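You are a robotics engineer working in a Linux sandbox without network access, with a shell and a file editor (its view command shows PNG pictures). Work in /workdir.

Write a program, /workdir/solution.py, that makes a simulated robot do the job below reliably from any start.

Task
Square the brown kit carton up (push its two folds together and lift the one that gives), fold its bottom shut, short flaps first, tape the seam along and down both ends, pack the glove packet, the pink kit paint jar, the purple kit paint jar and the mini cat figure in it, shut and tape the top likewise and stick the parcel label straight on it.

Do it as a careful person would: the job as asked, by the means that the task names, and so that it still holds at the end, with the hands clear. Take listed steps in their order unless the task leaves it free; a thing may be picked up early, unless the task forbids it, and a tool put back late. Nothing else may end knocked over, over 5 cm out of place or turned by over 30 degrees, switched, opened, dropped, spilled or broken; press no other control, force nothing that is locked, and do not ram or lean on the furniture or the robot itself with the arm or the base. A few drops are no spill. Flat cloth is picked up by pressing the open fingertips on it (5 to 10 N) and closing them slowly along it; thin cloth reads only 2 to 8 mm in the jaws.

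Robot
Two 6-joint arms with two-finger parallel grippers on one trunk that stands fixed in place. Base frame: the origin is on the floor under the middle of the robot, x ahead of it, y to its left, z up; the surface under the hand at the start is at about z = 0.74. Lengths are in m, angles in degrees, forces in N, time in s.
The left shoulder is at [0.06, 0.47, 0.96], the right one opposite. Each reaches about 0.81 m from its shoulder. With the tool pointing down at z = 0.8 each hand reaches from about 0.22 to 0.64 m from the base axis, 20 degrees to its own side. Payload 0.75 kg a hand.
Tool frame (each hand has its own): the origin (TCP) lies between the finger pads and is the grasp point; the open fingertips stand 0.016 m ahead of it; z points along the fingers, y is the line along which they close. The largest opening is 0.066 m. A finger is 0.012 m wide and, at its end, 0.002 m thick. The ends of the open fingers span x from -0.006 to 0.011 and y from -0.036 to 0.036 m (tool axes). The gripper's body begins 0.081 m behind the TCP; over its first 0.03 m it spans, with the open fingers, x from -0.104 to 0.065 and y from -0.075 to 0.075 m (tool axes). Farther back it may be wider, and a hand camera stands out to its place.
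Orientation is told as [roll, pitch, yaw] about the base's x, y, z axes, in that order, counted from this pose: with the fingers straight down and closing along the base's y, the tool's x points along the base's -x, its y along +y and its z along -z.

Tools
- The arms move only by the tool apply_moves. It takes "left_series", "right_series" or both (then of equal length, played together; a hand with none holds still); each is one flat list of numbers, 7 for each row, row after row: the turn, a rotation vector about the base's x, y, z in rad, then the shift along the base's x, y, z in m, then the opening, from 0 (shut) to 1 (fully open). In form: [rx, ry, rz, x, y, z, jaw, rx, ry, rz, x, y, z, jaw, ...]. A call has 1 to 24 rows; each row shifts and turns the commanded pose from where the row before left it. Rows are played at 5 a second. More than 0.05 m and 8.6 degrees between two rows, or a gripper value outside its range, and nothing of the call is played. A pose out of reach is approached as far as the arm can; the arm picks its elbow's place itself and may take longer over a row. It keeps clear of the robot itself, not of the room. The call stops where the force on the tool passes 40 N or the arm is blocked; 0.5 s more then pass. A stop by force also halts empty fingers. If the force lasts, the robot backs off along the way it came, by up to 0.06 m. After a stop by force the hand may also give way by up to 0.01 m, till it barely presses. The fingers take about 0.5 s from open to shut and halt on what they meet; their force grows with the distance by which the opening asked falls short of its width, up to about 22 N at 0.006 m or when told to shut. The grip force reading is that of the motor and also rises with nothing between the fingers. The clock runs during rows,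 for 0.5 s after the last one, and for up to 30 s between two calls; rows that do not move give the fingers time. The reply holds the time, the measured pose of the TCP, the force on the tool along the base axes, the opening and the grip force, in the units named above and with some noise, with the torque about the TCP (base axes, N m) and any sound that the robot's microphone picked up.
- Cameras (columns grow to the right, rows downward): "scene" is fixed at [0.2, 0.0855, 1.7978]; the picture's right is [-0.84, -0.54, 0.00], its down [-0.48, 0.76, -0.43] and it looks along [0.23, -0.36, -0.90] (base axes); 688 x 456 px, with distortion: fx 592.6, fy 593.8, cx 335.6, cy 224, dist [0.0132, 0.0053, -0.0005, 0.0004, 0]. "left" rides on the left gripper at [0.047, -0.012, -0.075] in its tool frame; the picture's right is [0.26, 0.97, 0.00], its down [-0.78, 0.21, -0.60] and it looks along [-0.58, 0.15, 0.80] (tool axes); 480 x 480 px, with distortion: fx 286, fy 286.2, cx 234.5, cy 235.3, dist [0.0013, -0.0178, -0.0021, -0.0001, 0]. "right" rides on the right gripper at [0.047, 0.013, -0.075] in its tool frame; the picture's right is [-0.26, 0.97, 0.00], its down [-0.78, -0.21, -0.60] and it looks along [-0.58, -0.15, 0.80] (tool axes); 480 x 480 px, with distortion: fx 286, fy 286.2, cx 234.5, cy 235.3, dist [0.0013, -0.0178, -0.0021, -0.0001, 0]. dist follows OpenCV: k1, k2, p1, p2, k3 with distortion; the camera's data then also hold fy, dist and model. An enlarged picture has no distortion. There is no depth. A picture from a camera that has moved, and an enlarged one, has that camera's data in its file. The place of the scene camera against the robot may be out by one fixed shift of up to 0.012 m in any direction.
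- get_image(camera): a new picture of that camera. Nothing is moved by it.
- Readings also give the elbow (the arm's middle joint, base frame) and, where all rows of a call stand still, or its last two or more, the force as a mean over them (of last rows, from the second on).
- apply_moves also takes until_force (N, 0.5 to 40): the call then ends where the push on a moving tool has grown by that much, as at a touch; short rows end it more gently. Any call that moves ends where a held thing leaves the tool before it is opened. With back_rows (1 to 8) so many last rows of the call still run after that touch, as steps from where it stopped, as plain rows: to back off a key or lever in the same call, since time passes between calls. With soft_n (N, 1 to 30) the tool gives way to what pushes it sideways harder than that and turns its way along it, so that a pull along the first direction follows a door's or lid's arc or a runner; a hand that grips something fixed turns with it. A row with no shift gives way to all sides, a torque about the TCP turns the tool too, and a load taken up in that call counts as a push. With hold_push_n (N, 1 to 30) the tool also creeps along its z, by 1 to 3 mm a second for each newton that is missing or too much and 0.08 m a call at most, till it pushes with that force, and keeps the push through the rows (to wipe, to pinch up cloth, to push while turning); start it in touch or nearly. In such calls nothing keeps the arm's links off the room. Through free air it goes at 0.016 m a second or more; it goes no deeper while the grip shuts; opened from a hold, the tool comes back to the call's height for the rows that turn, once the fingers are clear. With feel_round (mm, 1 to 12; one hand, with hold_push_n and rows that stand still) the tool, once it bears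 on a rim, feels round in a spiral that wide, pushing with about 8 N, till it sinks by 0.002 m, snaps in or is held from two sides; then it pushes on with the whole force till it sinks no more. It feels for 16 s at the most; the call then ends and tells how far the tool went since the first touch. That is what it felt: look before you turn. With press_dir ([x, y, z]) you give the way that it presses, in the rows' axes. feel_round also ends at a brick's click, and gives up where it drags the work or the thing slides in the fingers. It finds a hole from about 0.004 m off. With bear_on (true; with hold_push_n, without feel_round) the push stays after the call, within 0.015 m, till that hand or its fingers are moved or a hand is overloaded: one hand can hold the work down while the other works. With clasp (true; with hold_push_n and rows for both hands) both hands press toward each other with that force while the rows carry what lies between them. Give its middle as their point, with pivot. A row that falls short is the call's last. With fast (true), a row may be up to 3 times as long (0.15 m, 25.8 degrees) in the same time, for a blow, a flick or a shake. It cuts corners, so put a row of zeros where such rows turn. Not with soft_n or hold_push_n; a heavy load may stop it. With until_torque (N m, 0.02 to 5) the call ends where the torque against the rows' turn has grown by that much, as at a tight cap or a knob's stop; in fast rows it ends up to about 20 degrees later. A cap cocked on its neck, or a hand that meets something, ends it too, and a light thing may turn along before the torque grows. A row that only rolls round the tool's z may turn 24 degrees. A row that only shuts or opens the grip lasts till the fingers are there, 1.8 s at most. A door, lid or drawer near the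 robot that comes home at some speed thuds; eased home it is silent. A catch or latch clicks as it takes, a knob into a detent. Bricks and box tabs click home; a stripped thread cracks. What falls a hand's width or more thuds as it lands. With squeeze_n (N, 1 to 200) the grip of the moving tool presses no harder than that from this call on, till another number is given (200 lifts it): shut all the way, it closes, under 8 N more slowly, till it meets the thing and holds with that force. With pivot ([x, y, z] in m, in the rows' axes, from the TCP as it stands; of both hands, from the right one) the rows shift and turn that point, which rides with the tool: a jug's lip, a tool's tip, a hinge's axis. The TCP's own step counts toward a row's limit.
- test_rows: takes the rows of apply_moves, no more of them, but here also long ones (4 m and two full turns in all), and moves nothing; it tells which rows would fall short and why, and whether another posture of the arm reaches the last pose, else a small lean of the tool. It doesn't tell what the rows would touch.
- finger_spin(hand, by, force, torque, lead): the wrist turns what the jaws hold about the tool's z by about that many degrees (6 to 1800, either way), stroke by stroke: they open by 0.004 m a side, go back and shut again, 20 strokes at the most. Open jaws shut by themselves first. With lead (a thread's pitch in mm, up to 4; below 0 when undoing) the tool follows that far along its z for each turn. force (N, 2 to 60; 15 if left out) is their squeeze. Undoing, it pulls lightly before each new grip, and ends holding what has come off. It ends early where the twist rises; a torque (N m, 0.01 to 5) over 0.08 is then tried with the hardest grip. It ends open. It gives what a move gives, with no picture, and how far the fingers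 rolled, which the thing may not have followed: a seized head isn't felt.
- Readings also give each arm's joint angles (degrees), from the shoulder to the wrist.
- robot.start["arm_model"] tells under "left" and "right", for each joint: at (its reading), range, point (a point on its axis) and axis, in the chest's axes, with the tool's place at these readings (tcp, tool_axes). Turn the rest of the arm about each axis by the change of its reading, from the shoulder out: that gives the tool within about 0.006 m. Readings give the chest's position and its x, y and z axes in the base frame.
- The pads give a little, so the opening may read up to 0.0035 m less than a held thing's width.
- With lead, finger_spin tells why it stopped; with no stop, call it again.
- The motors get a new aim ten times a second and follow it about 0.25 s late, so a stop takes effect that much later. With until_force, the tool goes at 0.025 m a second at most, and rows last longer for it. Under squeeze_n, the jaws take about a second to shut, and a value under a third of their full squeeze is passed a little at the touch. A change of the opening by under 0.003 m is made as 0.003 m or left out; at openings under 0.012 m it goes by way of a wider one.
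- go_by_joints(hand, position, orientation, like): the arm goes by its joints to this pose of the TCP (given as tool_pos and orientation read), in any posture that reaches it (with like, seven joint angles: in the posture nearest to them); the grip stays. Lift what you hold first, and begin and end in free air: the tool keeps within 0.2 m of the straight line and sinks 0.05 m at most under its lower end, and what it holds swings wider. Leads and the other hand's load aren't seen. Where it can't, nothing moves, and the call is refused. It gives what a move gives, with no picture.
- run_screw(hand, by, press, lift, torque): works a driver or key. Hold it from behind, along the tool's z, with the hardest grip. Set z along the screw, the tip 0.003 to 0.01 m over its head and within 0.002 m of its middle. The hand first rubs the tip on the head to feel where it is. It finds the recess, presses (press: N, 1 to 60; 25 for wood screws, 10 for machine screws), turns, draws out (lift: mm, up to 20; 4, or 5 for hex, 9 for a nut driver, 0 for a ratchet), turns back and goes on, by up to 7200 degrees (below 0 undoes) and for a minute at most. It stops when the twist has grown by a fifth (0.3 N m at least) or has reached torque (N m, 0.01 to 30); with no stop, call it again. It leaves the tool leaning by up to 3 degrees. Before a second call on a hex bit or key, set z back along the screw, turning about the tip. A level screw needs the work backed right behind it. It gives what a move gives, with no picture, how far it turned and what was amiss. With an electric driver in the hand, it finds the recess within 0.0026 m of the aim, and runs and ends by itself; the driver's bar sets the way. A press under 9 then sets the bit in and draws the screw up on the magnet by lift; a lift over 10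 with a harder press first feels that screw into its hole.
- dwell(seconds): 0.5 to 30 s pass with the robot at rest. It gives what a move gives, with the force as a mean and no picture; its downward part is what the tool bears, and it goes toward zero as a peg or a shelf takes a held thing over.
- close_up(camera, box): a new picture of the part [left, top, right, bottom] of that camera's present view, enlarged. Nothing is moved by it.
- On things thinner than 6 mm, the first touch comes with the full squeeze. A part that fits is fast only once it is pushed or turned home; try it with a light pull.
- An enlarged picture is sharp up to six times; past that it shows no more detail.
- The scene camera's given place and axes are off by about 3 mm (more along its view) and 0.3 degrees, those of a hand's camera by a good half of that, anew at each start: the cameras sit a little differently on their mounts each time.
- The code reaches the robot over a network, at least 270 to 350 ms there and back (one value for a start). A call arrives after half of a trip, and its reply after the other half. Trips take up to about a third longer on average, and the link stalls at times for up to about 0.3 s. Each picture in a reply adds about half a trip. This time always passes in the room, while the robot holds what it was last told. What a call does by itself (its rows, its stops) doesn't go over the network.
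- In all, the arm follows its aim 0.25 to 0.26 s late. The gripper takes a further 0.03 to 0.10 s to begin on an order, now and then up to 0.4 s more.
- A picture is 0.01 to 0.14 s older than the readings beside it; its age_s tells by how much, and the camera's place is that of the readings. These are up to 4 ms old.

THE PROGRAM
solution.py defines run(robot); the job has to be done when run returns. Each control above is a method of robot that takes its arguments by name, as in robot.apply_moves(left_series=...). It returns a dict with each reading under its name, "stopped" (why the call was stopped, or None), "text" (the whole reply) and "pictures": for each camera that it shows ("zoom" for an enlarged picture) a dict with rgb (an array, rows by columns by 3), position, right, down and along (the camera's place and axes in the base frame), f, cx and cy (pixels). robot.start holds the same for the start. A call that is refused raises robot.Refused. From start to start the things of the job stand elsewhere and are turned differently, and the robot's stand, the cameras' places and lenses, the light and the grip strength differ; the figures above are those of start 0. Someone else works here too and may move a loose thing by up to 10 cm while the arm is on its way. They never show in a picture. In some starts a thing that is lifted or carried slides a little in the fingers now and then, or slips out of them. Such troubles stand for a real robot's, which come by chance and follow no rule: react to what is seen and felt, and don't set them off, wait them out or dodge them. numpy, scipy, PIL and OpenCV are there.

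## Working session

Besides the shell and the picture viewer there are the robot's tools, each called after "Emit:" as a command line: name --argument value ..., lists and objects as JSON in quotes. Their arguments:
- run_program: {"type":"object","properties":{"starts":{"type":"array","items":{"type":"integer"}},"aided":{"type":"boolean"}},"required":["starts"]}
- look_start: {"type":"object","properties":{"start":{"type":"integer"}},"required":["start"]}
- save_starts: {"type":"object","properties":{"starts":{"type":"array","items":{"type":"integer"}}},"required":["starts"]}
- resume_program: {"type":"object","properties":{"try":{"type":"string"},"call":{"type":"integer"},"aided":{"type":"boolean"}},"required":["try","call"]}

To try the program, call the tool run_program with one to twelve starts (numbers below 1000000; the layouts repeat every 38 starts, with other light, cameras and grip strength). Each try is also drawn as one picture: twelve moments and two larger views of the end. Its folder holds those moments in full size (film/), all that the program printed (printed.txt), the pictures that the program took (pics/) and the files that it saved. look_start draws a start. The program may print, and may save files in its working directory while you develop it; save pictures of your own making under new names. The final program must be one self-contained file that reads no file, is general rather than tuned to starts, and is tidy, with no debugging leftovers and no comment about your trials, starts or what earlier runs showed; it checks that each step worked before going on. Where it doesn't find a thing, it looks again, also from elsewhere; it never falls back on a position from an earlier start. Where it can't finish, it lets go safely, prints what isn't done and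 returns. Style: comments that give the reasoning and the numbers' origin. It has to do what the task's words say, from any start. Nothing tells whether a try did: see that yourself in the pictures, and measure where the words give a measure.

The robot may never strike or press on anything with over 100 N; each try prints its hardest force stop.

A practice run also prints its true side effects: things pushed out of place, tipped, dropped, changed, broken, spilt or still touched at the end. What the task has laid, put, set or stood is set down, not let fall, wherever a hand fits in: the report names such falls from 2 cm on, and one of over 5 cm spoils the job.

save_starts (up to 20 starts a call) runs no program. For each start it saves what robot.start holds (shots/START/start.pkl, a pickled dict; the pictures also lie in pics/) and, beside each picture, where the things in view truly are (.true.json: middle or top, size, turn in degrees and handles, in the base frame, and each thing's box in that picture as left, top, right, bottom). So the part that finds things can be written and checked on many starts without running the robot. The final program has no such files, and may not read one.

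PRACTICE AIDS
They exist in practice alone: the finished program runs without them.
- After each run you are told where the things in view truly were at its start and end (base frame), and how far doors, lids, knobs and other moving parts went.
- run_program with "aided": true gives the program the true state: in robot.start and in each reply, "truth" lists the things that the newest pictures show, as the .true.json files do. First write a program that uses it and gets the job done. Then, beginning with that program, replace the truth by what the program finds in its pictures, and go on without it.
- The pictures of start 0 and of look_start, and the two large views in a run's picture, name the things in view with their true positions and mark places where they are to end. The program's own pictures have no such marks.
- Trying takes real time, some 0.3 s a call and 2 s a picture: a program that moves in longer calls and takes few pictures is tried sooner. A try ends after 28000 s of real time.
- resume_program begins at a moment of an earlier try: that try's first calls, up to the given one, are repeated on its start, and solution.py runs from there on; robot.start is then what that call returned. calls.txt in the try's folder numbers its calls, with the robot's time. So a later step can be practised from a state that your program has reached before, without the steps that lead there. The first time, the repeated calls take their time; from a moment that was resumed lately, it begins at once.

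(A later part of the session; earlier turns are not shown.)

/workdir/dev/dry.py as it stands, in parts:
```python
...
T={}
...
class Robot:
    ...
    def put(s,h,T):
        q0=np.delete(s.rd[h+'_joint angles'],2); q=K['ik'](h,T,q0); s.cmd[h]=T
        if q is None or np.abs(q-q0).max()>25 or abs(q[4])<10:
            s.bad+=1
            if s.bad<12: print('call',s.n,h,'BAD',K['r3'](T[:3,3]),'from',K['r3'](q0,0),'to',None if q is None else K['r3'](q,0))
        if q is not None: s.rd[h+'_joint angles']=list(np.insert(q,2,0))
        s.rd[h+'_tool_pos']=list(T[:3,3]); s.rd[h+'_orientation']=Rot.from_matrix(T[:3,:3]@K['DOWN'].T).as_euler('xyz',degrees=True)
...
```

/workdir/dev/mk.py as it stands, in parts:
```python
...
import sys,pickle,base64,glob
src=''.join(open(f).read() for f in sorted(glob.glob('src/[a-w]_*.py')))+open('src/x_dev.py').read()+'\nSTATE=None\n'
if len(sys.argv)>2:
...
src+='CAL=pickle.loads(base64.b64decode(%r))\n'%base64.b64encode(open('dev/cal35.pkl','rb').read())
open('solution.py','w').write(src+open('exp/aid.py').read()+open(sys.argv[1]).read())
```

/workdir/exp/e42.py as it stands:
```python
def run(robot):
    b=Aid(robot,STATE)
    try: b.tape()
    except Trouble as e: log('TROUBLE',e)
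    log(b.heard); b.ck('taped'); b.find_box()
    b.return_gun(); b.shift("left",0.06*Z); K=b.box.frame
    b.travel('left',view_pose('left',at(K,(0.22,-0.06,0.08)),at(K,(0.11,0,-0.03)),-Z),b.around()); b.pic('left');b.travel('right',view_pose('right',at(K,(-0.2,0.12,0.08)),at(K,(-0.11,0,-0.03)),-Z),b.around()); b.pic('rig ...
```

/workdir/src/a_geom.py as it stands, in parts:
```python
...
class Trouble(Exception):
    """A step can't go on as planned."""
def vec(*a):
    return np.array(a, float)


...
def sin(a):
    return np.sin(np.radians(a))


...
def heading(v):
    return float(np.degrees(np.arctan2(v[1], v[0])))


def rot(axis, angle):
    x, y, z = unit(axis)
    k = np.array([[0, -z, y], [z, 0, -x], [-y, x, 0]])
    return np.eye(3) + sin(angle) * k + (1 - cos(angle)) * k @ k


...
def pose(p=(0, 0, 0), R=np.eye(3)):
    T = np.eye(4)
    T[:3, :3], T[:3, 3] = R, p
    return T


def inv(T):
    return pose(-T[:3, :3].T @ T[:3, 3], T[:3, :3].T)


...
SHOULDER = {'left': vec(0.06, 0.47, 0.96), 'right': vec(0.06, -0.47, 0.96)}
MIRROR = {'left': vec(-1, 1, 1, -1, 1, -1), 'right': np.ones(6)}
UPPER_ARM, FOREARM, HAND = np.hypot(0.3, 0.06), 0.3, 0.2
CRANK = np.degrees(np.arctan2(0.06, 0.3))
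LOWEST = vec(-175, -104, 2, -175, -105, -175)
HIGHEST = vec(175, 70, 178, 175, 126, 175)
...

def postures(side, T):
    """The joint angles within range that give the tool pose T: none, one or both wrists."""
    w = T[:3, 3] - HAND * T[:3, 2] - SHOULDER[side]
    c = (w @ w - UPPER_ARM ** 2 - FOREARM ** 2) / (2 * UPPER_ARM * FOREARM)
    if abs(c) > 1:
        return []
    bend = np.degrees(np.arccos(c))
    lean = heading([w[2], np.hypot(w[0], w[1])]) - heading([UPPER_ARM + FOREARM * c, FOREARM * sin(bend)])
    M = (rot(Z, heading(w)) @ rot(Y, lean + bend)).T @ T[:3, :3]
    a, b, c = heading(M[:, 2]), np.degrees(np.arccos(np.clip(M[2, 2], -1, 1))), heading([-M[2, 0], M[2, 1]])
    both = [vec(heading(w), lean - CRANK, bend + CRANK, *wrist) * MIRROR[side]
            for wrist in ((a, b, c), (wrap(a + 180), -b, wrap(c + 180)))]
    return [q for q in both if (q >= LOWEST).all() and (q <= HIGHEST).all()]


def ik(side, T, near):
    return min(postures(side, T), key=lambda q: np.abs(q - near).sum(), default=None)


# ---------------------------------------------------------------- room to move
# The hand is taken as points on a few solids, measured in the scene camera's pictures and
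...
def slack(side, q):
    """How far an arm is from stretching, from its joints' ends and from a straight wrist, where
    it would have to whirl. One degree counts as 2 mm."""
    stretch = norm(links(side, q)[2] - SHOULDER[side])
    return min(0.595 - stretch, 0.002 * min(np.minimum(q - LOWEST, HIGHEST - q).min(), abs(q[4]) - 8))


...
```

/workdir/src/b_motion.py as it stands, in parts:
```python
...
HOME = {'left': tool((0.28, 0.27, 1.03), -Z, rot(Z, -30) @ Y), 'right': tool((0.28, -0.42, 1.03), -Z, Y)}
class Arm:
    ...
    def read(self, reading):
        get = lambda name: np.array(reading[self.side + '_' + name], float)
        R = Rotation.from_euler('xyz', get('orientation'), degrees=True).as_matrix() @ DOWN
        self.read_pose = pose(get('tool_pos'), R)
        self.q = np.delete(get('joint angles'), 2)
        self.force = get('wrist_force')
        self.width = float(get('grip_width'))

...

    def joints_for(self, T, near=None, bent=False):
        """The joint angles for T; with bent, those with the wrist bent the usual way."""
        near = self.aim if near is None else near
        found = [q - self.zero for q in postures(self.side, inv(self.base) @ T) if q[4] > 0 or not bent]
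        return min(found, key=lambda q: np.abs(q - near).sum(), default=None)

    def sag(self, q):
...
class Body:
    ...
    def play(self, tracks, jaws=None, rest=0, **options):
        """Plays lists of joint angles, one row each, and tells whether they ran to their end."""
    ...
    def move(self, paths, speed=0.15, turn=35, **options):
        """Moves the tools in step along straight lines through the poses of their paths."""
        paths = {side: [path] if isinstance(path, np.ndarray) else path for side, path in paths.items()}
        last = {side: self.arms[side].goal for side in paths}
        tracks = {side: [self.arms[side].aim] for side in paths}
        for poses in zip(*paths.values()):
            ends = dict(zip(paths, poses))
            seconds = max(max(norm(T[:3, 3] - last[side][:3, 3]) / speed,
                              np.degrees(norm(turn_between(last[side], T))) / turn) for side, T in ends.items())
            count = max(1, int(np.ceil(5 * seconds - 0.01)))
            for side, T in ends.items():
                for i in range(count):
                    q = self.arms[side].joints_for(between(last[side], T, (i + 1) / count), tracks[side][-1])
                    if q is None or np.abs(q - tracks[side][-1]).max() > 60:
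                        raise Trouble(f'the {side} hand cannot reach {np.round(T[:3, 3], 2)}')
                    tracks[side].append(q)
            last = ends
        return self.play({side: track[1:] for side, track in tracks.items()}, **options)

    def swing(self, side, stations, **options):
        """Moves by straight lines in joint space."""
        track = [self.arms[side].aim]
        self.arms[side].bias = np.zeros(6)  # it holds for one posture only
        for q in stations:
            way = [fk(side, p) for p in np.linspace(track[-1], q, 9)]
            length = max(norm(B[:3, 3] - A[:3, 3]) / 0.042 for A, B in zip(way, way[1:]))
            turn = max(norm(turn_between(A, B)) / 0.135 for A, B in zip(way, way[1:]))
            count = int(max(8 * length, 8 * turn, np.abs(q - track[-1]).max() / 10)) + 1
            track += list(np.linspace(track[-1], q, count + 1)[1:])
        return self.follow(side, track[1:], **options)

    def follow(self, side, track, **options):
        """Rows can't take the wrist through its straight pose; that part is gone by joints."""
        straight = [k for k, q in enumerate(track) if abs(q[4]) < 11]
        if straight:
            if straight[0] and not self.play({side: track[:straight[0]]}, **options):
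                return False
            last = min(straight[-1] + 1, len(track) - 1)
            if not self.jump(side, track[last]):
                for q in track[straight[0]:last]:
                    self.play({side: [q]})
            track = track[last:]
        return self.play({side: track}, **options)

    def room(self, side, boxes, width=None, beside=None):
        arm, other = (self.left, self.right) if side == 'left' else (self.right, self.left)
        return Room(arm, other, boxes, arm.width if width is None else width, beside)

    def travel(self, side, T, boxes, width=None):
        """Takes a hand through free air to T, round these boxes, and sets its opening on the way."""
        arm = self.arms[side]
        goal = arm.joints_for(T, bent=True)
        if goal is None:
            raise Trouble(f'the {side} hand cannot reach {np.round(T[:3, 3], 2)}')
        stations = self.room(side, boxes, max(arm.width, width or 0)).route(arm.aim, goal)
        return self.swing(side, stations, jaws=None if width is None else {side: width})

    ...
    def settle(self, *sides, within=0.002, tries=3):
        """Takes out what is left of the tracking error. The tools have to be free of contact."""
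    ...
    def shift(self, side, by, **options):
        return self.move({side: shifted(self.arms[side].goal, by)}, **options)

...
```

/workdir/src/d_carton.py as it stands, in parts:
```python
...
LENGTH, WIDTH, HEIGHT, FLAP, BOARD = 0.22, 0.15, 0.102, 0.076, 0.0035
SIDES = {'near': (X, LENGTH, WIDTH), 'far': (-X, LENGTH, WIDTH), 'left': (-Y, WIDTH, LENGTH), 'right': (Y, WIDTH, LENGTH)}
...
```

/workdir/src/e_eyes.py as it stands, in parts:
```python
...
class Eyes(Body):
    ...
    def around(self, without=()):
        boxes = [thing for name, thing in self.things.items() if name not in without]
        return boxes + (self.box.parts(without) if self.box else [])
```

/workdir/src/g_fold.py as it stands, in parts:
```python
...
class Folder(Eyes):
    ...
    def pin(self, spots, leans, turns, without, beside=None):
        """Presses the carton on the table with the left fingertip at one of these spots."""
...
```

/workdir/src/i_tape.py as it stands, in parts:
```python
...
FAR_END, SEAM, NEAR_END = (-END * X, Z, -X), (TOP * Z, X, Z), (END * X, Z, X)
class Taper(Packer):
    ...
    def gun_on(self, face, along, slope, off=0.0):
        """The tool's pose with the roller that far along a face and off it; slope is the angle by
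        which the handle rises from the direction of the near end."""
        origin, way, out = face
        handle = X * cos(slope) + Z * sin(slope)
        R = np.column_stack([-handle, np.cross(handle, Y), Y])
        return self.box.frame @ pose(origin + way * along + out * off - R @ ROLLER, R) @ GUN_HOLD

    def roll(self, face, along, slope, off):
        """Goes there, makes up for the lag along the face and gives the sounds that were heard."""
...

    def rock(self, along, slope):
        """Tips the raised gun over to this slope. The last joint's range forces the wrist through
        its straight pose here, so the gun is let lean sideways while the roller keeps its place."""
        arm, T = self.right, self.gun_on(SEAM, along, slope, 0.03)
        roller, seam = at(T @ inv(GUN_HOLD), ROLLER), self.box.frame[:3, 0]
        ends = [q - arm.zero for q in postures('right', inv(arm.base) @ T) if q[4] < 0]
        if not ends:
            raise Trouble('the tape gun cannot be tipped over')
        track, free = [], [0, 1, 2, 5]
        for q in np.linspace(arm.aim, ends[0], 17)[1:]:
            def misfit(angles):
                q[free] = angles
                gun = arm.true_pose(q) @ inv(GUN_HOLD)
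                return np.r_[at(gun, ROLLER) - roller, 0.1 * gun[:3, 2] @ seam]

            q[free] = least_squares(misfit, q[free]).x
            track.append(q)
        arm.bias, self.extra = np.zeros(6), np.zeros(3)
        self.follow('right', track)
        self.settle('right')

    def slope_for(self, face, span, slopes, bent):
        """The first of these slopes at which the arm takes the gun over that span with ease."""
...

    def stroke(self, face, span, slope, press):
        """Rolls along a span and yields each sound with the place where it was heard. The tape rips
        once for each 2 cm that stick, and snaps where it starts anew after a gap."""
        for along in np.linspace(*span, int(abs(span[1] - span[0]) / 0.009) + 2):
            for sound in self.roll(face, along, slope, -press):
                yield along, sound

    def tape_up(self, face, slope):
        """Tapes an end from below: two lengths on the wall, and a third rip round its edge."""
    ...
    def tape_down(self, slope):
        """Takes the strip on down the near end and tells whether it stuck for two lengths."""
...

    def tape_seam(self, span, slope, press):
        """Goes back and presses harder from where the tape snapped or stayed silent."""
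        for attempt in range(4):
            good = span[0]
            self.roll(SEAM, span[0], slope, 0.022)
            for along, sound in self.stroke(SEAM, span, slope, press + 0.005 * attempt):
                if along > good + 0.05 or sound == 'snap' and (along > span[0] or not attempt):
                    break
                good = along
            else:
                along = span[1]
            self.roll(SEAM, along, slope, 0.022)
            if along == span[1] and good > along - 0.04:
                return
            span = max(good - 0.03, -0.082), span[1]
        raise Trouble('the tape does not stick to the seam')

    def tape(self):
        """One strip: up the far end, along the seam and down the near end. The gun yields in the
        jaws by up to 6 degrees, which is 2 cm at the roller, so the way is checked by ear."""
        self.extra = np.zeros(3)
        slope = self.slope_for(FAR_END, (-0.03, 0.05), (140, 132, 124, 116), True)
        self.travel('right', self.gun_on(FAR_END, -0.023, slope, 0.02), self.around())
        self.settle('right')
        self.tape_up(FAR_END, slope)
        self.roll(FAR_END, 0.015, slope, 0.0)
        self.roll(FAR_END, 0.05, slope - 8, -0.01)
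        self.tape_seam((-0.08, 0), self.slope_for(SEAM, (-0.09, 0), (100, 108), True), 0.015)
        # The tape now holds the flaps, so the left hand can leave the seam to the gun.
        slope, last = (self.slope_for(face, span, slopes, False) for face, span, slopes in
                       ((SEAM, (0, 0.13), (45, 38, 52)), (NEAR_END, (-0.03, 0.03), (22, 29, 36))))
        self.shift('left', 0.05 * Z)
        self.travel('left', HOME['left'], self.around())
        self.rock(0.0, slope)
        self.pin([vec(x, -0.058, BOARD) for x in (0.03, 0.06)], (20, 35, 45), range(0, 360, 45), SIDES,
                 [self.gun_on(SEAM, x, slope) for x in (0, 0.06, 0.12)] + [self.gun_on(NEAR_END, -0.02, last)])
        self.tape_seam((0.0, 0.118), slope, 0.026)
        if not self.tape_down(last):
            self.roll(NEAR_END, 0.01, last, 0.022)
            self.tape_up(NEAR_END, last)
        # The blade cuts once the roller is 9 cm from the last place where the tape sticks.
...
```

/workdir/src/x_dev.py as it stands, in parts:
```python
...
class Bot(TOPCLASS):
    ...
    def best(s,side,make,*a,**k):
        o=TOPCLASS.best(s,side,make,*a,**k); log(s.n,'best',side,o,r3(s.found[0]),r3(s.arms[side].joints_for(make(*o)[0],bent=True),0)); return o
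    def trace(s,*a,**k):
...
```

View /workdir/v/a.png

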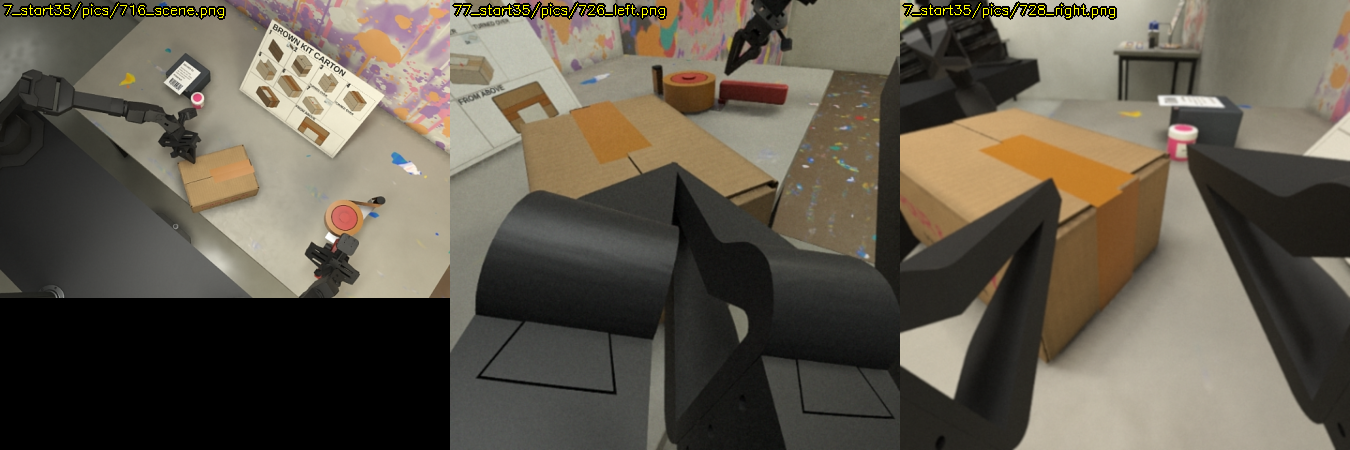

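```bash
cd /workdir; grep "grip right 0.05" runs/077_start35/log.txt; python3 - <<'E'
p='src/b_motion.py'; s=open(p).read()
a=s.index("    def follow("); b=s.index("    def room(")
s=s[:a]+s[b:]
s=s.replace("return self.follow(side, track[1:], **options)","return self.play({side: track[1:]}, **options)")
s=s.replace('''    def joints_for(self, T, near=None, bent=False):
        """The joint angles for T; with bent, those with the wrist bent the usual way."""
        near = self.aim if near is None else near
        found = [q - self.zero for q in postures(self.side, inv(self.base) @ T) if q[4] > 0 or not bent]
        return min(found, key=lambda q: np.abs(q - near).sum(), default=None)
''','''    def joints_for(self, T):
        q = ik(self.side, inv(self.base) @ T)
        return None if q is None else q - self.zero
''')
s=s.replace(", bent=True","").replace("(i + 1) / count), tracks[side][-1])","(i + 1) / count))")
open(p,'w').write(s)
p='src/a_geom.py'; s=open(p).read()
a=s.index("def postures("); b=s.index("# ---------------------------------------------------------------- room")
s=s[:a]+'''def ik(side, T):
    """The joint angles for the tool pose T, or None. The wrist is always bent the same way,
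    since rows can't take it through its straight pose."""
    w = T[:3, 3] - HAND * T[:3, 2] - SHOULDER[side]
    c = (w @ w - UPPER_ARM ** 2 - FOREARM ** 2) / (2 * UPPER_ARM * FOREARM)
    if abs(c) > 1:
        return None
    bend = np.degrees(np.arccos(c))
    lean = heading([w[2], np.hypot(w[0], w[1])]) - heading([UPPER_ARM + FOREARM * c, FOREARM * sin(bend)])
    M = (rot(Z, heading(w)) @ rot(Y, lean + bend)).T @ T[:3, :3]
    wrist = heading(M[:, 2]), np.degrees(np.arccos(np.clip(M[2, 2], -1, 1))), heading([-M[2, 0], M[2, 1]])
    q = vec(heading(w), lean - CRANK, bend + CRANK, *wrist) * MIRROR[side]
    return q if (q >= LOWEST).all() and (q <= HIGHEST).all() else None


'''+s[b:]
s=s.replace(", bent=True","").replace("abs(q[4]) - 8","q[4] - 8")
open(p,'w').write(s)
p='src/i_tape.py'; s=open(p).read()
s=s.replace(", bent=True","")
a=s.index("    def rock("); b=s.index("    def stroke(")
s=s[:a]+'''    def slope_for(self, face, span, slopes):
        """The first of these slopes at which the arm takes the gun over that span with ease."""
        def ease(slope):
            ends = [self.right.joints_for(self.gun_on(face, along, slope)) for along in span]
            return min(-1 if q is None else min(slack('right', q + self.right.zero), 0.05) for q in ends)

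        slope = max(slopes, key=ease)
        if ease(slope) < 0.005:
            raise Trouble('the tape gun cannot reach the seam')
        return slope

    def bring_gun(self, face, along, slope):
        self.extra = np.zeros(3)
        self.travel('right', self.gun_on(face, along, slope, 0.025), self.around())
        self.settle('right')

'''+s[b:]
a=s.index("    def tape_seam(")
s=s[:a]+'''    def tape_seam(self, span, slope, press):
        """Goes back and presses harder from where the tape snapped or stayed silent."""
        for attempt in range(4):
            good = span[0]
            self.roll(SEAM, span[0], slope, 0.022)
            for along, sound in self.stroke(SEAM, span, slope, press + 0.005 * attempt):
                if along > good + 0.05 or sound == 'snap' and (along > span[0] or not attempt):
                    break
                good = along
            else:
                along = span[1]
            self.roll(SEAM, along, slope, 0.022)
            if along == span[1] and good > along - 0.04:
                return
            span = max(good - 0.03, -0.082), span[1]
        raise Trouble('the tape does not stick to the seam')

    def tape(self):
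        """Tapes up the far end, along the seam and down the near end. The wrist can't turn the gun
        all that way, so there are two strips, which overlap by 3 cm. The gun yields in the jaws
        by up to 6 degrees, which is 2 cm at the roller, so the tape's way is checked by ear."""
        first = self.slope_for(FAR_END, (-0.03, 0.05), (140, 132, 124, 116))
        last = self.slope_for(NEAR_END, (-0.03, 0.03), (22, 29, 36))
        self.bring_gun(FAR_END, -0.023, first)
        self.tape_up(FAR_END, first)
        self.roll(FAR_END, 0.015, first, 0.0)
        self.roll(FAR_END, 0.05, first - 8, -0.01)
        slope = self.slope_for(SEAM, (-0.09, 0), (100, 108))
        self.tape_seam((-0.08, 0.005), slope, 0.015)
        # The blade cuts once the roller is 9 cm from the last place where the tape sticks.
        self.roll(SEAM, -0.05, slope + 5, 0.11)
        # The tape now holds the flaps, so the left hand can leave the seam to the gun.
        self.shift('left', 0.05 * Z)
        self.travel('left', HOME['left'], self.around())
        slope = self.slope_for(SEAM, (-0.02, 0.13), (45, 38, 52))
        self.bring_gun(SEAM, -0.015, slope)
        self.pin([vec(x, -0.058, BOARD) for x in (0.03, 0.06)], (20, 35, 45), range(0, 360, 45), SIDES,
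                 [self.gun_on(SEAM, x, slope) for x in (-0.02, 0.05, 0.12)] + [self.gun_on(NEAR_END, -0.02, last)])
        self.tape_seam((-0.015, 0.118), slope, 0.026)
        if not self.tape_down(last):
            self.roll(NEAR_END, 0.01, last, 0.022)
            self.tape_up(NEAR_END, last)
        self.roll(NEAR_END, 0.0, last, 0.02)
        self.roll(NEAR_END, 0.12, last + 10, 0.025)
        self.shift('left', 0.06 * Z)
'''
open(p,'w').write(s)
for p in ('src/x_dev.py','exp/aid.py'):
    s=open(p).read(); s=s.replace(",bent=True",""); open(p,'w').write(s)
p='dev/dry.py'; s=open(p).read(); s=s.replace("K['ik'](h,T,q0)","K['ik'](h,T)"); open(p,'w').write(s)
E
sed -i "s/b.travel('right',view_pose('right'.*b.pic('right'); //; s/at(K,(0.22,-0.06,0.08)),at(K,(0.11,0,-0.03)),-Z),b.around())/at(K,(0.22,-0.06,0.08)),at(K,(0.11,0,0.02)),-Z),b.around(),0.066)/" exp/e42.py; python3 dev/mk.py exp/e42.py 076 held && python3 dev/dry.py 35 | tail -5; grep -v "^[0-9]* L " /tmp/dry/log.txt
```

```text
622 grip right 0.05 -> 0.0438 lag [0, 0, 0]
resume runs/076_start35 call 555
dry ok 65 calls 339 rows 0 bad
582 best left (array([ 0.06  , -0.058 ,  0.0035]), 35, 20, 315) 0.018 [49, 36, 76, 42, 43, 41]
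[]
CK taped 610
615 grip right 0.05 -> 0.05 lag [0, 0, 0]
CK free 620
```

```bash
cd /workdir; ls; wc -l src/*.py exp/aid.py; cat exp/e42.py; cat dev/mk.py; cat dev/last.sh
```

```text
dev
exp
old
pics
runs
shots
solution.py
src
start0
v
  277 src/a_geom.py
  240 src/b_motion.py
   91 src/c_vision.py
   37 src/d_carton.py
   18 src/e_eyes.py
  108 src/g_fold.py
   78 src/h_pack.py
  179 src/i_tape.py
  143 src/x_dev.py
   37 exp/aid.py
 1208 total
def run(robot):
    b=Aid(robot,STATE)
    try: b.tape()
    except Trouble as e: log('TROUBLE',e)
    log(b.heard); b.ck('taped'); b.find_box()
    b.return_gun(); b.shift("left",0.06*Z); K=b.box.frame
    b.travel('left',view_pose('left',at(K,(0.22,-0.06,0.08)),at(K,(0.11,0,0.02)),-Z),b.around(),0.066); b.pic('left');b.ck('free')
"""mk.py exp/file.py [run_dir ckname]: builds solution.py from src/[a-w]*.py + the dev helpers + an experiment"""
import sys,pickle,base64,glob
src=''.join(open(f).read() for f in sorted(glob.glob('src/[a-w]_*.py')))+open('src/x_dev.py').read()+'\nSTATE=None\n'
if len(sys.argv)>2:
    d=glob.glob(f'runs/{sys.argv[2]}*')[0]
    st=pickle.load(open(f'{d}/ck_{sys.argv[3]}.pkl','rb'))
    src+=f'STATE=pickle.loads(base64.b64decode({base64.b64encode(pickle.dumps(st))!r}))\n'
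    print('resume',d,'call',st['n'])
import os
src+='CAL=pickle.loads(base64.b64decode(%r))\n'%base64.b64encode(open('dev/cal35.pkl','rb').read())
open('solution.py','w').write(src+open('exp/aid.py').read()+open(sys.argv[1]).read())
#!/bin/bash
# last.sh cols width [from] : log + montage of the newest run's own pictures
d=$(ls -d runs/* | sort | tail -1); echo $d; cat $d/log.txt | cut -c1-260 | tail -${LINES_:-60}
f=$(ls $d/pics/*.png | grep -v /000_ | tail -n ${3:-12}); [ -n "$f" ] && python3 dev/mont.py v/a.png $1 $2 $f
```

```bash
cd /workdir; cat src/i_tape.py; cat exp/aid.py
```

```text
# ---------------------------------------------------------------- taping
# The gun's frame lies in the middle of its roll: x points to its head, and z is up as it lies
# on the table. Its measures are from close-ups. The fingers lean toward the handle's end, so
# that a longer part of their pads bears on it and the gun doesn't droop.

ROLLER, ROLLER_RADIUS = vec(0.105, -0.06, 0), 0.012
GUN_HOLD = tool((-0.085, -0.0245, -0.008), X * sin(31) - Z * cos(31), Y)
RING = np.array([[cos(a), sin(a), 0] for a in range(0, 360, 12)])
GUN_POINTS = np.vstack([ring + z * Z for z in (-0.029, 0, 0.029) for ring in (0.054 * RING, ROLLER + 0.012 * RING[::3])]
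                       + [np.linspace((-0.06, y, z), (-0.187, y, z), 10) for y in (-0.035, -0.012) for z in (-0.015, 0.015)]
                       + [np.linspace((0.04, -0.01, z), (0.094, -0.033, z), 5) for z in (-0.029, 0.029)])
# The faces that the tape runs over: where the roller's axle is at their upper edge or middle,
# the way along it, and the outward normal.
END, TOP = LENGTH / 2 + BOARD + ROLLER_RADIUS, BOARD + ROLLER_RADIUS
FAR_END, SEAM, NEAR_END = (-END * X, Z, -X), (TOP * Z, X, Z), (END * X, Z, X)


class Taper(Packer):
    def over_gun(self, frame, rises):
        """Joint angles over the grip on the lying gun. The wrist is nearly straight there, and would
        whirl on an upright line, so its joints are kept still and the tool tips a little instead."""
        T = frame @ GUN_HOLD
        q = self.right.joints_for(T)
        if q is None:
            raise Trouble('the tape gun is out of reach')
        miss = lambda arm, rise: self.right.true_pose(np.r_[arm, q[3:]])[:3, 3] - T[:3, 3] - rise * Z
        return [np.r_[least_squares(miss, q[:3], args=(rise,)).x, q[3:]] for rise in rises]

    def take_gun(self):
        down = self.over_gun(self.things[GUN][0], np.linspace(0.08, 0, 9))
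        self.travel('right', self.right.true_pose(down[0]), self.around([GUN]), 0.05)
        self.settle('right')
        self.play({'right': down})
        self.grip('right', 0.028, rest=1)
        self.grip('right', 0, rest=3, squeeze_n=200)
        self.things.pop(GUN)
        self.right.load = at(inv(GUN_HOLD), GUN_POINTS)
        self.play({'right': down[::-1]})

    def return_gun(self):
        down = self.over_gun(self.gun_home, np.r_[0.08, 0.06, 0.04, 0.03, 0.02, np.linspace(0.014, -0.002, 5)])
        self.travel('right', self.right.true_pose(down[0]), self.around())
        self.settle('right')
        self.play({'right': down})
        self.grip('right', 0.05, rest=2)
        self.right.load = np.zeros((0, 3))
        self.things[GUN] = self.gun_home, GUN_SIZE
        self.play({'right': down[3::-1]})

    def hold_seam(self):
        """Presses both long flaps shut near their near end, with one finger on each."""
        box, axes = self.box, self.box.frame[:3, :3]

        def tips(angle):
            return box.on_flap('left', angle, 0.058, -0.06), box.on_flap('right', angle, 0.058, 0.06)

        def place(lean, sign, angle, rise=0.0):
            return fingers(np.mean(tips(angle), 0) + rise * Z, -axes @ (Z + X * tan(lean)), sign * axes @ Y)

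        way = self.best('left', lambda *way: [place(*way, 50, 0.03), place(*way, 90)],
                        product((30, 40, 46), (1, -1)), self.around(SIDES), 0.05)
        self.travel('left', place(*way, 50, 0.03), self.around(), 0.064)
        self.settle('left')
        for angle, rise in ((53, 0), (65, 0), (78, 0), (90, 0), (90, -0.015)):
            self.move({'left': place(*way, angle, rise)}, speed=0.05, jaws={'left': norm(np.subtract(*tips(angle))) - 0.002})
        box.flaps.update(left=90, right=90)

    def gun_on(self, face, along, slope, off=0.0):
        """The tool's pose with the roller that far along a face and off it; slope is the angle by
        which the handle rises from the direction of the near end."""
        origin, way, out = face
        handle = X * cos(slope) + Z * sin(slope)
        R = np.column_stack([-handle, np.cross(handle, Y), Y])
        return self.box.frame @ pose(origin + way * along + out * off - R @ ROLLER, R) @ GUN_HOLD

    def roll(self, face, along, slope, off):
        """Goes there, makes up for the lag along the face and gives the sounds that were heard."""
        self.heard.clear()
        T = self.gun_on(face, along, slope, off)
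        self.move({'right': shifted(T, self.extra)}, speed=0.06)
        self.short = at(T @ inv(GUN_HOLD), ROLLER) - at(self.right.tcp @ inv(GUN_HOLD), ROLLER)
        out = self.box.frame[:3, :3] @ face[2]
        self.extra = self.extra + 0.6 * (self.short - out * (out @ self.short) * (off < 0.015))
        self.extra *= min(1, 0.02 / max(norm(self.extra), 1e-9))
        return list(self.heard)

    def slope_for(self, face, span, slopes):
        """The first of these slopes at which the arm takes the gun over that span with ease."""
        def ease(slope):
            ends = [self.right.joints_for(self.gun_on(face, along, slope)) for along in span]
            return min(-1 if q is None else min(slack('right', q + self.right.zero), 0.05) for q in ends)

        slope = max(slopes, key=ease)
        if ease(slope) < 0.005:
            raise Trouble('the tape gun cannot reach the seam')
        return slope

    def bring_gun(self, face, along, slope):
        self.extra = np.zeros(3)
        self.travel('right', self.gun_on(face, along, slope, 0.025), self.around())
        self.settle('right')

    def stroke(self, face, span, slope, press):
        """Rolls along a span and yields each sound with the place where it was heard. The tape rips
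        once for each 2 cm that stick, and snaps where it starts anew after a gap."""
        for along in np.linspace(*span, int(abs(span[1] - span[0]) / 0.009) + 2):
            for sound in self.roll(face, along, slope, -press):
                yield along, sound

    def tape_up(self, face, slope):
        """Tapes an end from below: two lengths on the wall, and a third rip round its edge."""
        for attempt in range(4):
            low, rips = -0.023 - 0.006 * attempt, 0
            self.roll(face, low, slope, 0.018)
            for along, sound in self.stroke(face, (low, 0.013 + 0.004 * attempt), slope, 0.036 + 0.004 * attempt):
                rips = rips + 1 if sound == 'rip' else 0
                if rips == 3:
                    return
            self.roll(face, 0.01, slope, 0.018)
        raise Trouble('the tape does not stick to the end of the carton')

    def tape_down(self, slope):
        """Takes the strip on down the near end and tells whether it stuck for two lengths."""
        self.roll(NEAR_END, 0.04, slope, 0.022)
        self.roll(NEAR_END, -0.01, slope, 0.02)
        self.roll(NEAR_END, -0.01, slope, 0.0)
        sounds = []
        for along, sound in self.stroke(NEAR_END, (0.002, -0.036), slope, 0.036):
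            sounds.append(sound)
            if len(sounds) == 2:
                break
        # A roller that has slipped on to the top rips too, but it can't sink.
        return sounds == ['rip', 'rip'] and along < -0.004 and self.short[2] > -0.009

    def tape_seam(self, span, slope, press):
        """Goes back and presses harder from where the tape snapped or stayed silent."""
        for attempt in range(4):
            good = span[0]
            self.roll(SEAM, span[0], slope, 0.022)
            for along, sound in self.stroke(SEAM, span, slope, press + 0.005 * attempt):
                if along > good + 0.05 or sound == 'snap' and (along > span[0] or not attempt):
                    break
                good = along
            else:
                along = span[1]
            self.roll(SEAM, along, slope, 0.022)
            if along == span[1] and good > along - 0.04:
                return
            span = max(good - 0.03, -0.082), span[1]
        raise Trouble('the tape does not stick to the seam')

    def tape(self):
        """Tapes up the far end, along the seam and down the near end. The wrist can't turn the gun
        all that way, so there are two strips, which overlap by 3 cm. The gun yields in the jaws
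        by up to 6 degrees, which is 2 cm at the roller, so the tape's way is checked by ear."""
        first = self.slope_for(FAR_END, (-0.03, 0.05), (140, 132, 124, 116))
        last = self.slope_for(NEAR_END, (-0.03, 0.03), (22, 29, 36))
        self.bring_gun(FAR_END, -0.023, first)
        self.tape_up(FAR_END, first)
        self.roll(FAR_END, 0.015, first, 0.0)
        self.roll(FAR_END, 0.05, first - 8, -0.01)
        slope = self.slope_for(SEAM, (-0.09, 0), (100, 108))
        self.tape_seam((-0.08, 0.005), slope, 0.015)
        # The blade cuts once the roller is 9 cm from the last place where the tape sticks.
        self.roll(SEAM, -0.05, slope + 5, 0.11)
        # The tape now holds the flaps, so the left hand can leave the seam to the gun.
        self.shift('left', 0.05 * Z)
        self.travel('left', HOME['left'], self.around())
        slope = self.slope_for(SEAM, (-0.02, 0.13), (45, 38, 52))
        self.bring_gun(SEAM, -0.015, slope)
        self.pin([vec(x, -0.058, BOARD) for x in (0.03, 0.06)], (20, 35, 45), range(0, 360, 45), SIDES,
                 [self.gun_on(SEAM, x, slope) for x in (-0.02, 0.05, 0.12)] + [self.gun_on(NEAR_END, -0.02, last)])
        self.tape_seam((-0.015, 0.118), slope, 0.026)
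        if not self.tape_down(last):
            self.roll(NEAR_END, 0.01, last, 0.022)
            self.tape_up(NEAR_END, last)
        self.roll(NEAR_END, 0.0, last, 0.02)
        self.roll(NEAR_END, 0.12, last + 10, 0.025)
        self.shift('left', 0.06 * Z)
class Aid(Bot):
    def tthing(s,name):
        J=sorted([t for k,t in s.truth.items() if 'jar' in k],key=lambda t:t['centre'][1])
        if name in (PINK,PURPLE):
            t=J[name==PURPLE] if name not in s.things else min(J,key=lambda t:norm(V(*t['centre'])-s.things[name][0][:3,3])+(s.n-t['n'])*1e-3)
        else: t=s.truth[{PACKET:'glove packet',CAT:'mini cat figure'}[name]]
        return pose(t['centre'],rot(Z,t['yaw'])),SIZES[name]
    def tsurvey(s):
        s.things={}
        for n in SIZES: s.things[n]=s.tthing(n)
        F=s.truth['label feeder']; s.things[FEEDER]=pose(F['centre'],rot(Z,F['yaw']))@pose((0,-0.012,0)),(0.12,0.145,0.077)
        t=s.truth['red tape gun']; s.gun_home=gun_frame(t['centre'],t['yaw']); s.things[GUN]=s.gun_home,GUN_SIZE
    def find_box(s):
        if DRY: return
        K=s.box.frame; s.look(K[:3,3],0.22); T=true_box(s); x=T[:3,0]*np.sign(T[:3,0]@K[:3,0])
        s.box.frame=pose((T[0,3],T[1,3],K[2,3]),rot(Z,heading(x))); log(s.n,'box',r3(T[:3,3]),round(heading(x),1),'off',r3(1e3*(T[:2,3]-K[:2,3]),0),round(wrap(heading(x)-heading(K[:3,0])),1)); s.angles()
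    def check_place(s,side,name):
        s.pic(side); old=s.things[name][0]; s.things[name]=s.tthing(name); return norm(old[:3,3]-s.things[name][0][:3,3])
    def inbox(s):
        log(s.n,'in box',[(k[:5],r3(1e3*at(inv(s.box.frame),V(*t['centre'])),0),round(wrap(t['yaw']-heading(s.box.frame[:3,0]),180)),t['tilt']) for k,t in s.truth.items() if ('jar' in k or 'cat' in k or 'glove' in k) and t['n']==s.n])
    def grip(s,side,width,**k):
        r=Bot.grip(s,side,width,**k)
        if DRY and width==0: s.arms[side].width=getattr(s,'dw',0)
        log(s.n,'grip',side,r3(width),'->',s.arms[side].width,'lag',r3(s.arms[side].lag*1e3,0)); return r
    def plan_carry(s,side,name,*a):
        s.dw=SIZES[name][1]; r=Bot.plan_carry(s,side,name,*a)
        log(s.n,'plan',name,r3(r[0]),*([] if r[0]<0 else [r3(r[3][:3,3]),'lean',round(np.degrees(np.arccos(-r[1][2,2]))),r3(s.arms[side].joints_for(r[1]),0),r3(s.arms[side].joints_for(r[2]),0)])); return r
    def roll(s,face,along,slope,off):
        r=Bot.roll(s,face,along,slope,off)
        if DRY: s.dn=getattr(s,'dn',0)+1; return ['rip']
        t=s.truth['red tape gun']; G=s.right.tcp@inv(GUN_HOLD); K=inv(s.box.frame)
        c=at(inv(G),V(*t['centre']))+V(0.0365,0.009,0); h=at(inv(G),V(*t['handles'][0])); h0=V(-0.13,-0.026,0)
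        log(s.n,r3([along*1e3,slope,off*1e3],0),re.findall('heard:.*',s.last['text']),'rol',r3(1e3*at(K@G,ROLLER),0),'true',r3(1e3*at(K@G,ROLLER+c+(c-(h-h0))*0.8),0),'ex',r3(K[:3,:3]@s.extra*1e3,0),'lag',r3(K[:3,:3]@s.right.lag*1e3,0)); return r
    def travel(s,side,*a,**k):
        r=Bot.travel(s,side,*a,**k)
        if side=='right' and len(s.right.load)>100 and not DRY: s.pic('scene')
        return r
```

Emit:
resume_program --try "runs/076_start35" --call 555 --aided true

```text
start 35: the program ran to its end; ended at 1252 s after 138 calls; force stops 0; side effects: none; picture: runs/078_start35/film.png
truly, at the start (base frame, m): brown kit carton middle [0.474, -0.105, 0.742], turned -90.0 degrees; glove packet middle [0.44, 0.348, 0.753], turned 91.0 degrees; brown kit carton inside top [0.429, -0.105, 0.818], turned -90.0 degrees; kit paint jar middle [0.566, 0.042, 0.765], turned 7.0 degrees; kit paint jar middle [0.497, 0.235, 0.765], turned 35.0 degrees; mini cat figure middle [0.352, 0.304, 0.778], turned -99.0 degrees; parcel label middle [0.594, 0.195, 0.815], turned -90.0 degrees; brown kit carton left bottom flap middle [0.389, -0.07, 0.748], turned to 0.0 degrees (shut 90.0, open 0.0); brown kit carton front bottom flap middle [0.385, -0.105, 0.742], turned to 0.0 degrees (shut 90.0, open 0.0); label feeder middle [0.62, 0.195, 0.777], turned -90.0 degrees; brown kit carton back bottom flap middle [0.385, -0.255, 0.751], turned to 0.0 degrees (shut 90.0, open 0.0); brown kit carton left wall middle [0.474, -0.07, 0.748], turned to 2.0 degrees (shut 90.0, open 0.0); brown kit carton back wall middle [0.474, -0.255, 0.751], turned to 178.0 degrees (shut 90.0, open 0.0); brown kit carton left top flap middle [0.559, -0.07, 0.748],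 turned to 0.0 degrees (shut 90.0, open 0.0)
truly, at the end (base frame, m): brown kit carton middle [0.415, -0.196, 0.793], turned 166.0 degrees; kit paint jar middle [0.577, 0.111, 0.765], turned 39.0 degrees; parcel label middle [0.594, 0.195, 0.815], turned -90.0 degrees; brown kit carton right top flap middle [0.359, -0.102, 0.839], turned to 90.0 degrees (shut 90.0, open 0.0); red tape gun middle [0.498, -0.525, 0.769], turned 0.0 degrees; brown kit carton right wall middle [0.321, -0.094, 0.792], turned to 87.5 degrees (shut 90.0, open 0.0); brown kit carton back top flap middle [0.436, -0.083, 0.843], turned to 90.3 degrees (shut 90.0, open 0.0); brown kit carton front top flap middle [0.424, -0.159, 0.843], turned to 90.1 degrees (shut 90.0, open 0.0); brown kit carton back wall middle [0.445, -0.046, 0.792], turned to 92.5 degrees (shut 90.0, open 0.0); brown kit carton left top flap middle [0.501, -0.14, 0.839], turned to 90.0 degrees (shut 90.0, open 0.0); brown kit carton left wall middle [0.539, -0.147, 0.792], turned to 87.5 degrees (shut 90.0, open 0.0); label feeder middle [0.62, 0.195, 0.777], turned -90.0 degrees
truly, parts that move: brown kit carton left bottom flap turns from 90 (shut) to 0 (open) degrees: 0 at the start, 0 to 0 on the way, 0 at the end; brown kit carton front bottom flap turns from 90 (shut) to 0 (open) degrees: 0 at the start, 0 to 0 on the way, 0 at the end; brown kit carton back bottom flap turns from 90 (shut) to 0 (open) degrees: 0 at the start, 0 to 89.9 on the way, 89.9 at the end; brown kit carton left wall turns from 90 (shut) to 0 (open) degrees: 2 at the start, 2 to 87.6 on the way, 87.5 at the end; brown kit carton back wall turns from 90 (shut) to 0 (open) degrees: 178 at the start, 92.4 to 178 on the way, 92.5 at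 the end; brown kit carton left top flap turns from 90 (shut) to 0 (open) degrees: 0 at the start, 0 to 90.1 on the way, 90 at the end; brown kit carton right top flap turns from 90 (shut) to 0 (open) degrees: 90 at the start, 90 to 90.1 on the way, 90 at the end; brown kit carton back top flap turns from 90 (shut) to 0 (open) degrees: 90.3 at the start, 90.3 to 90.3 on the way, 90.3 at the end
```

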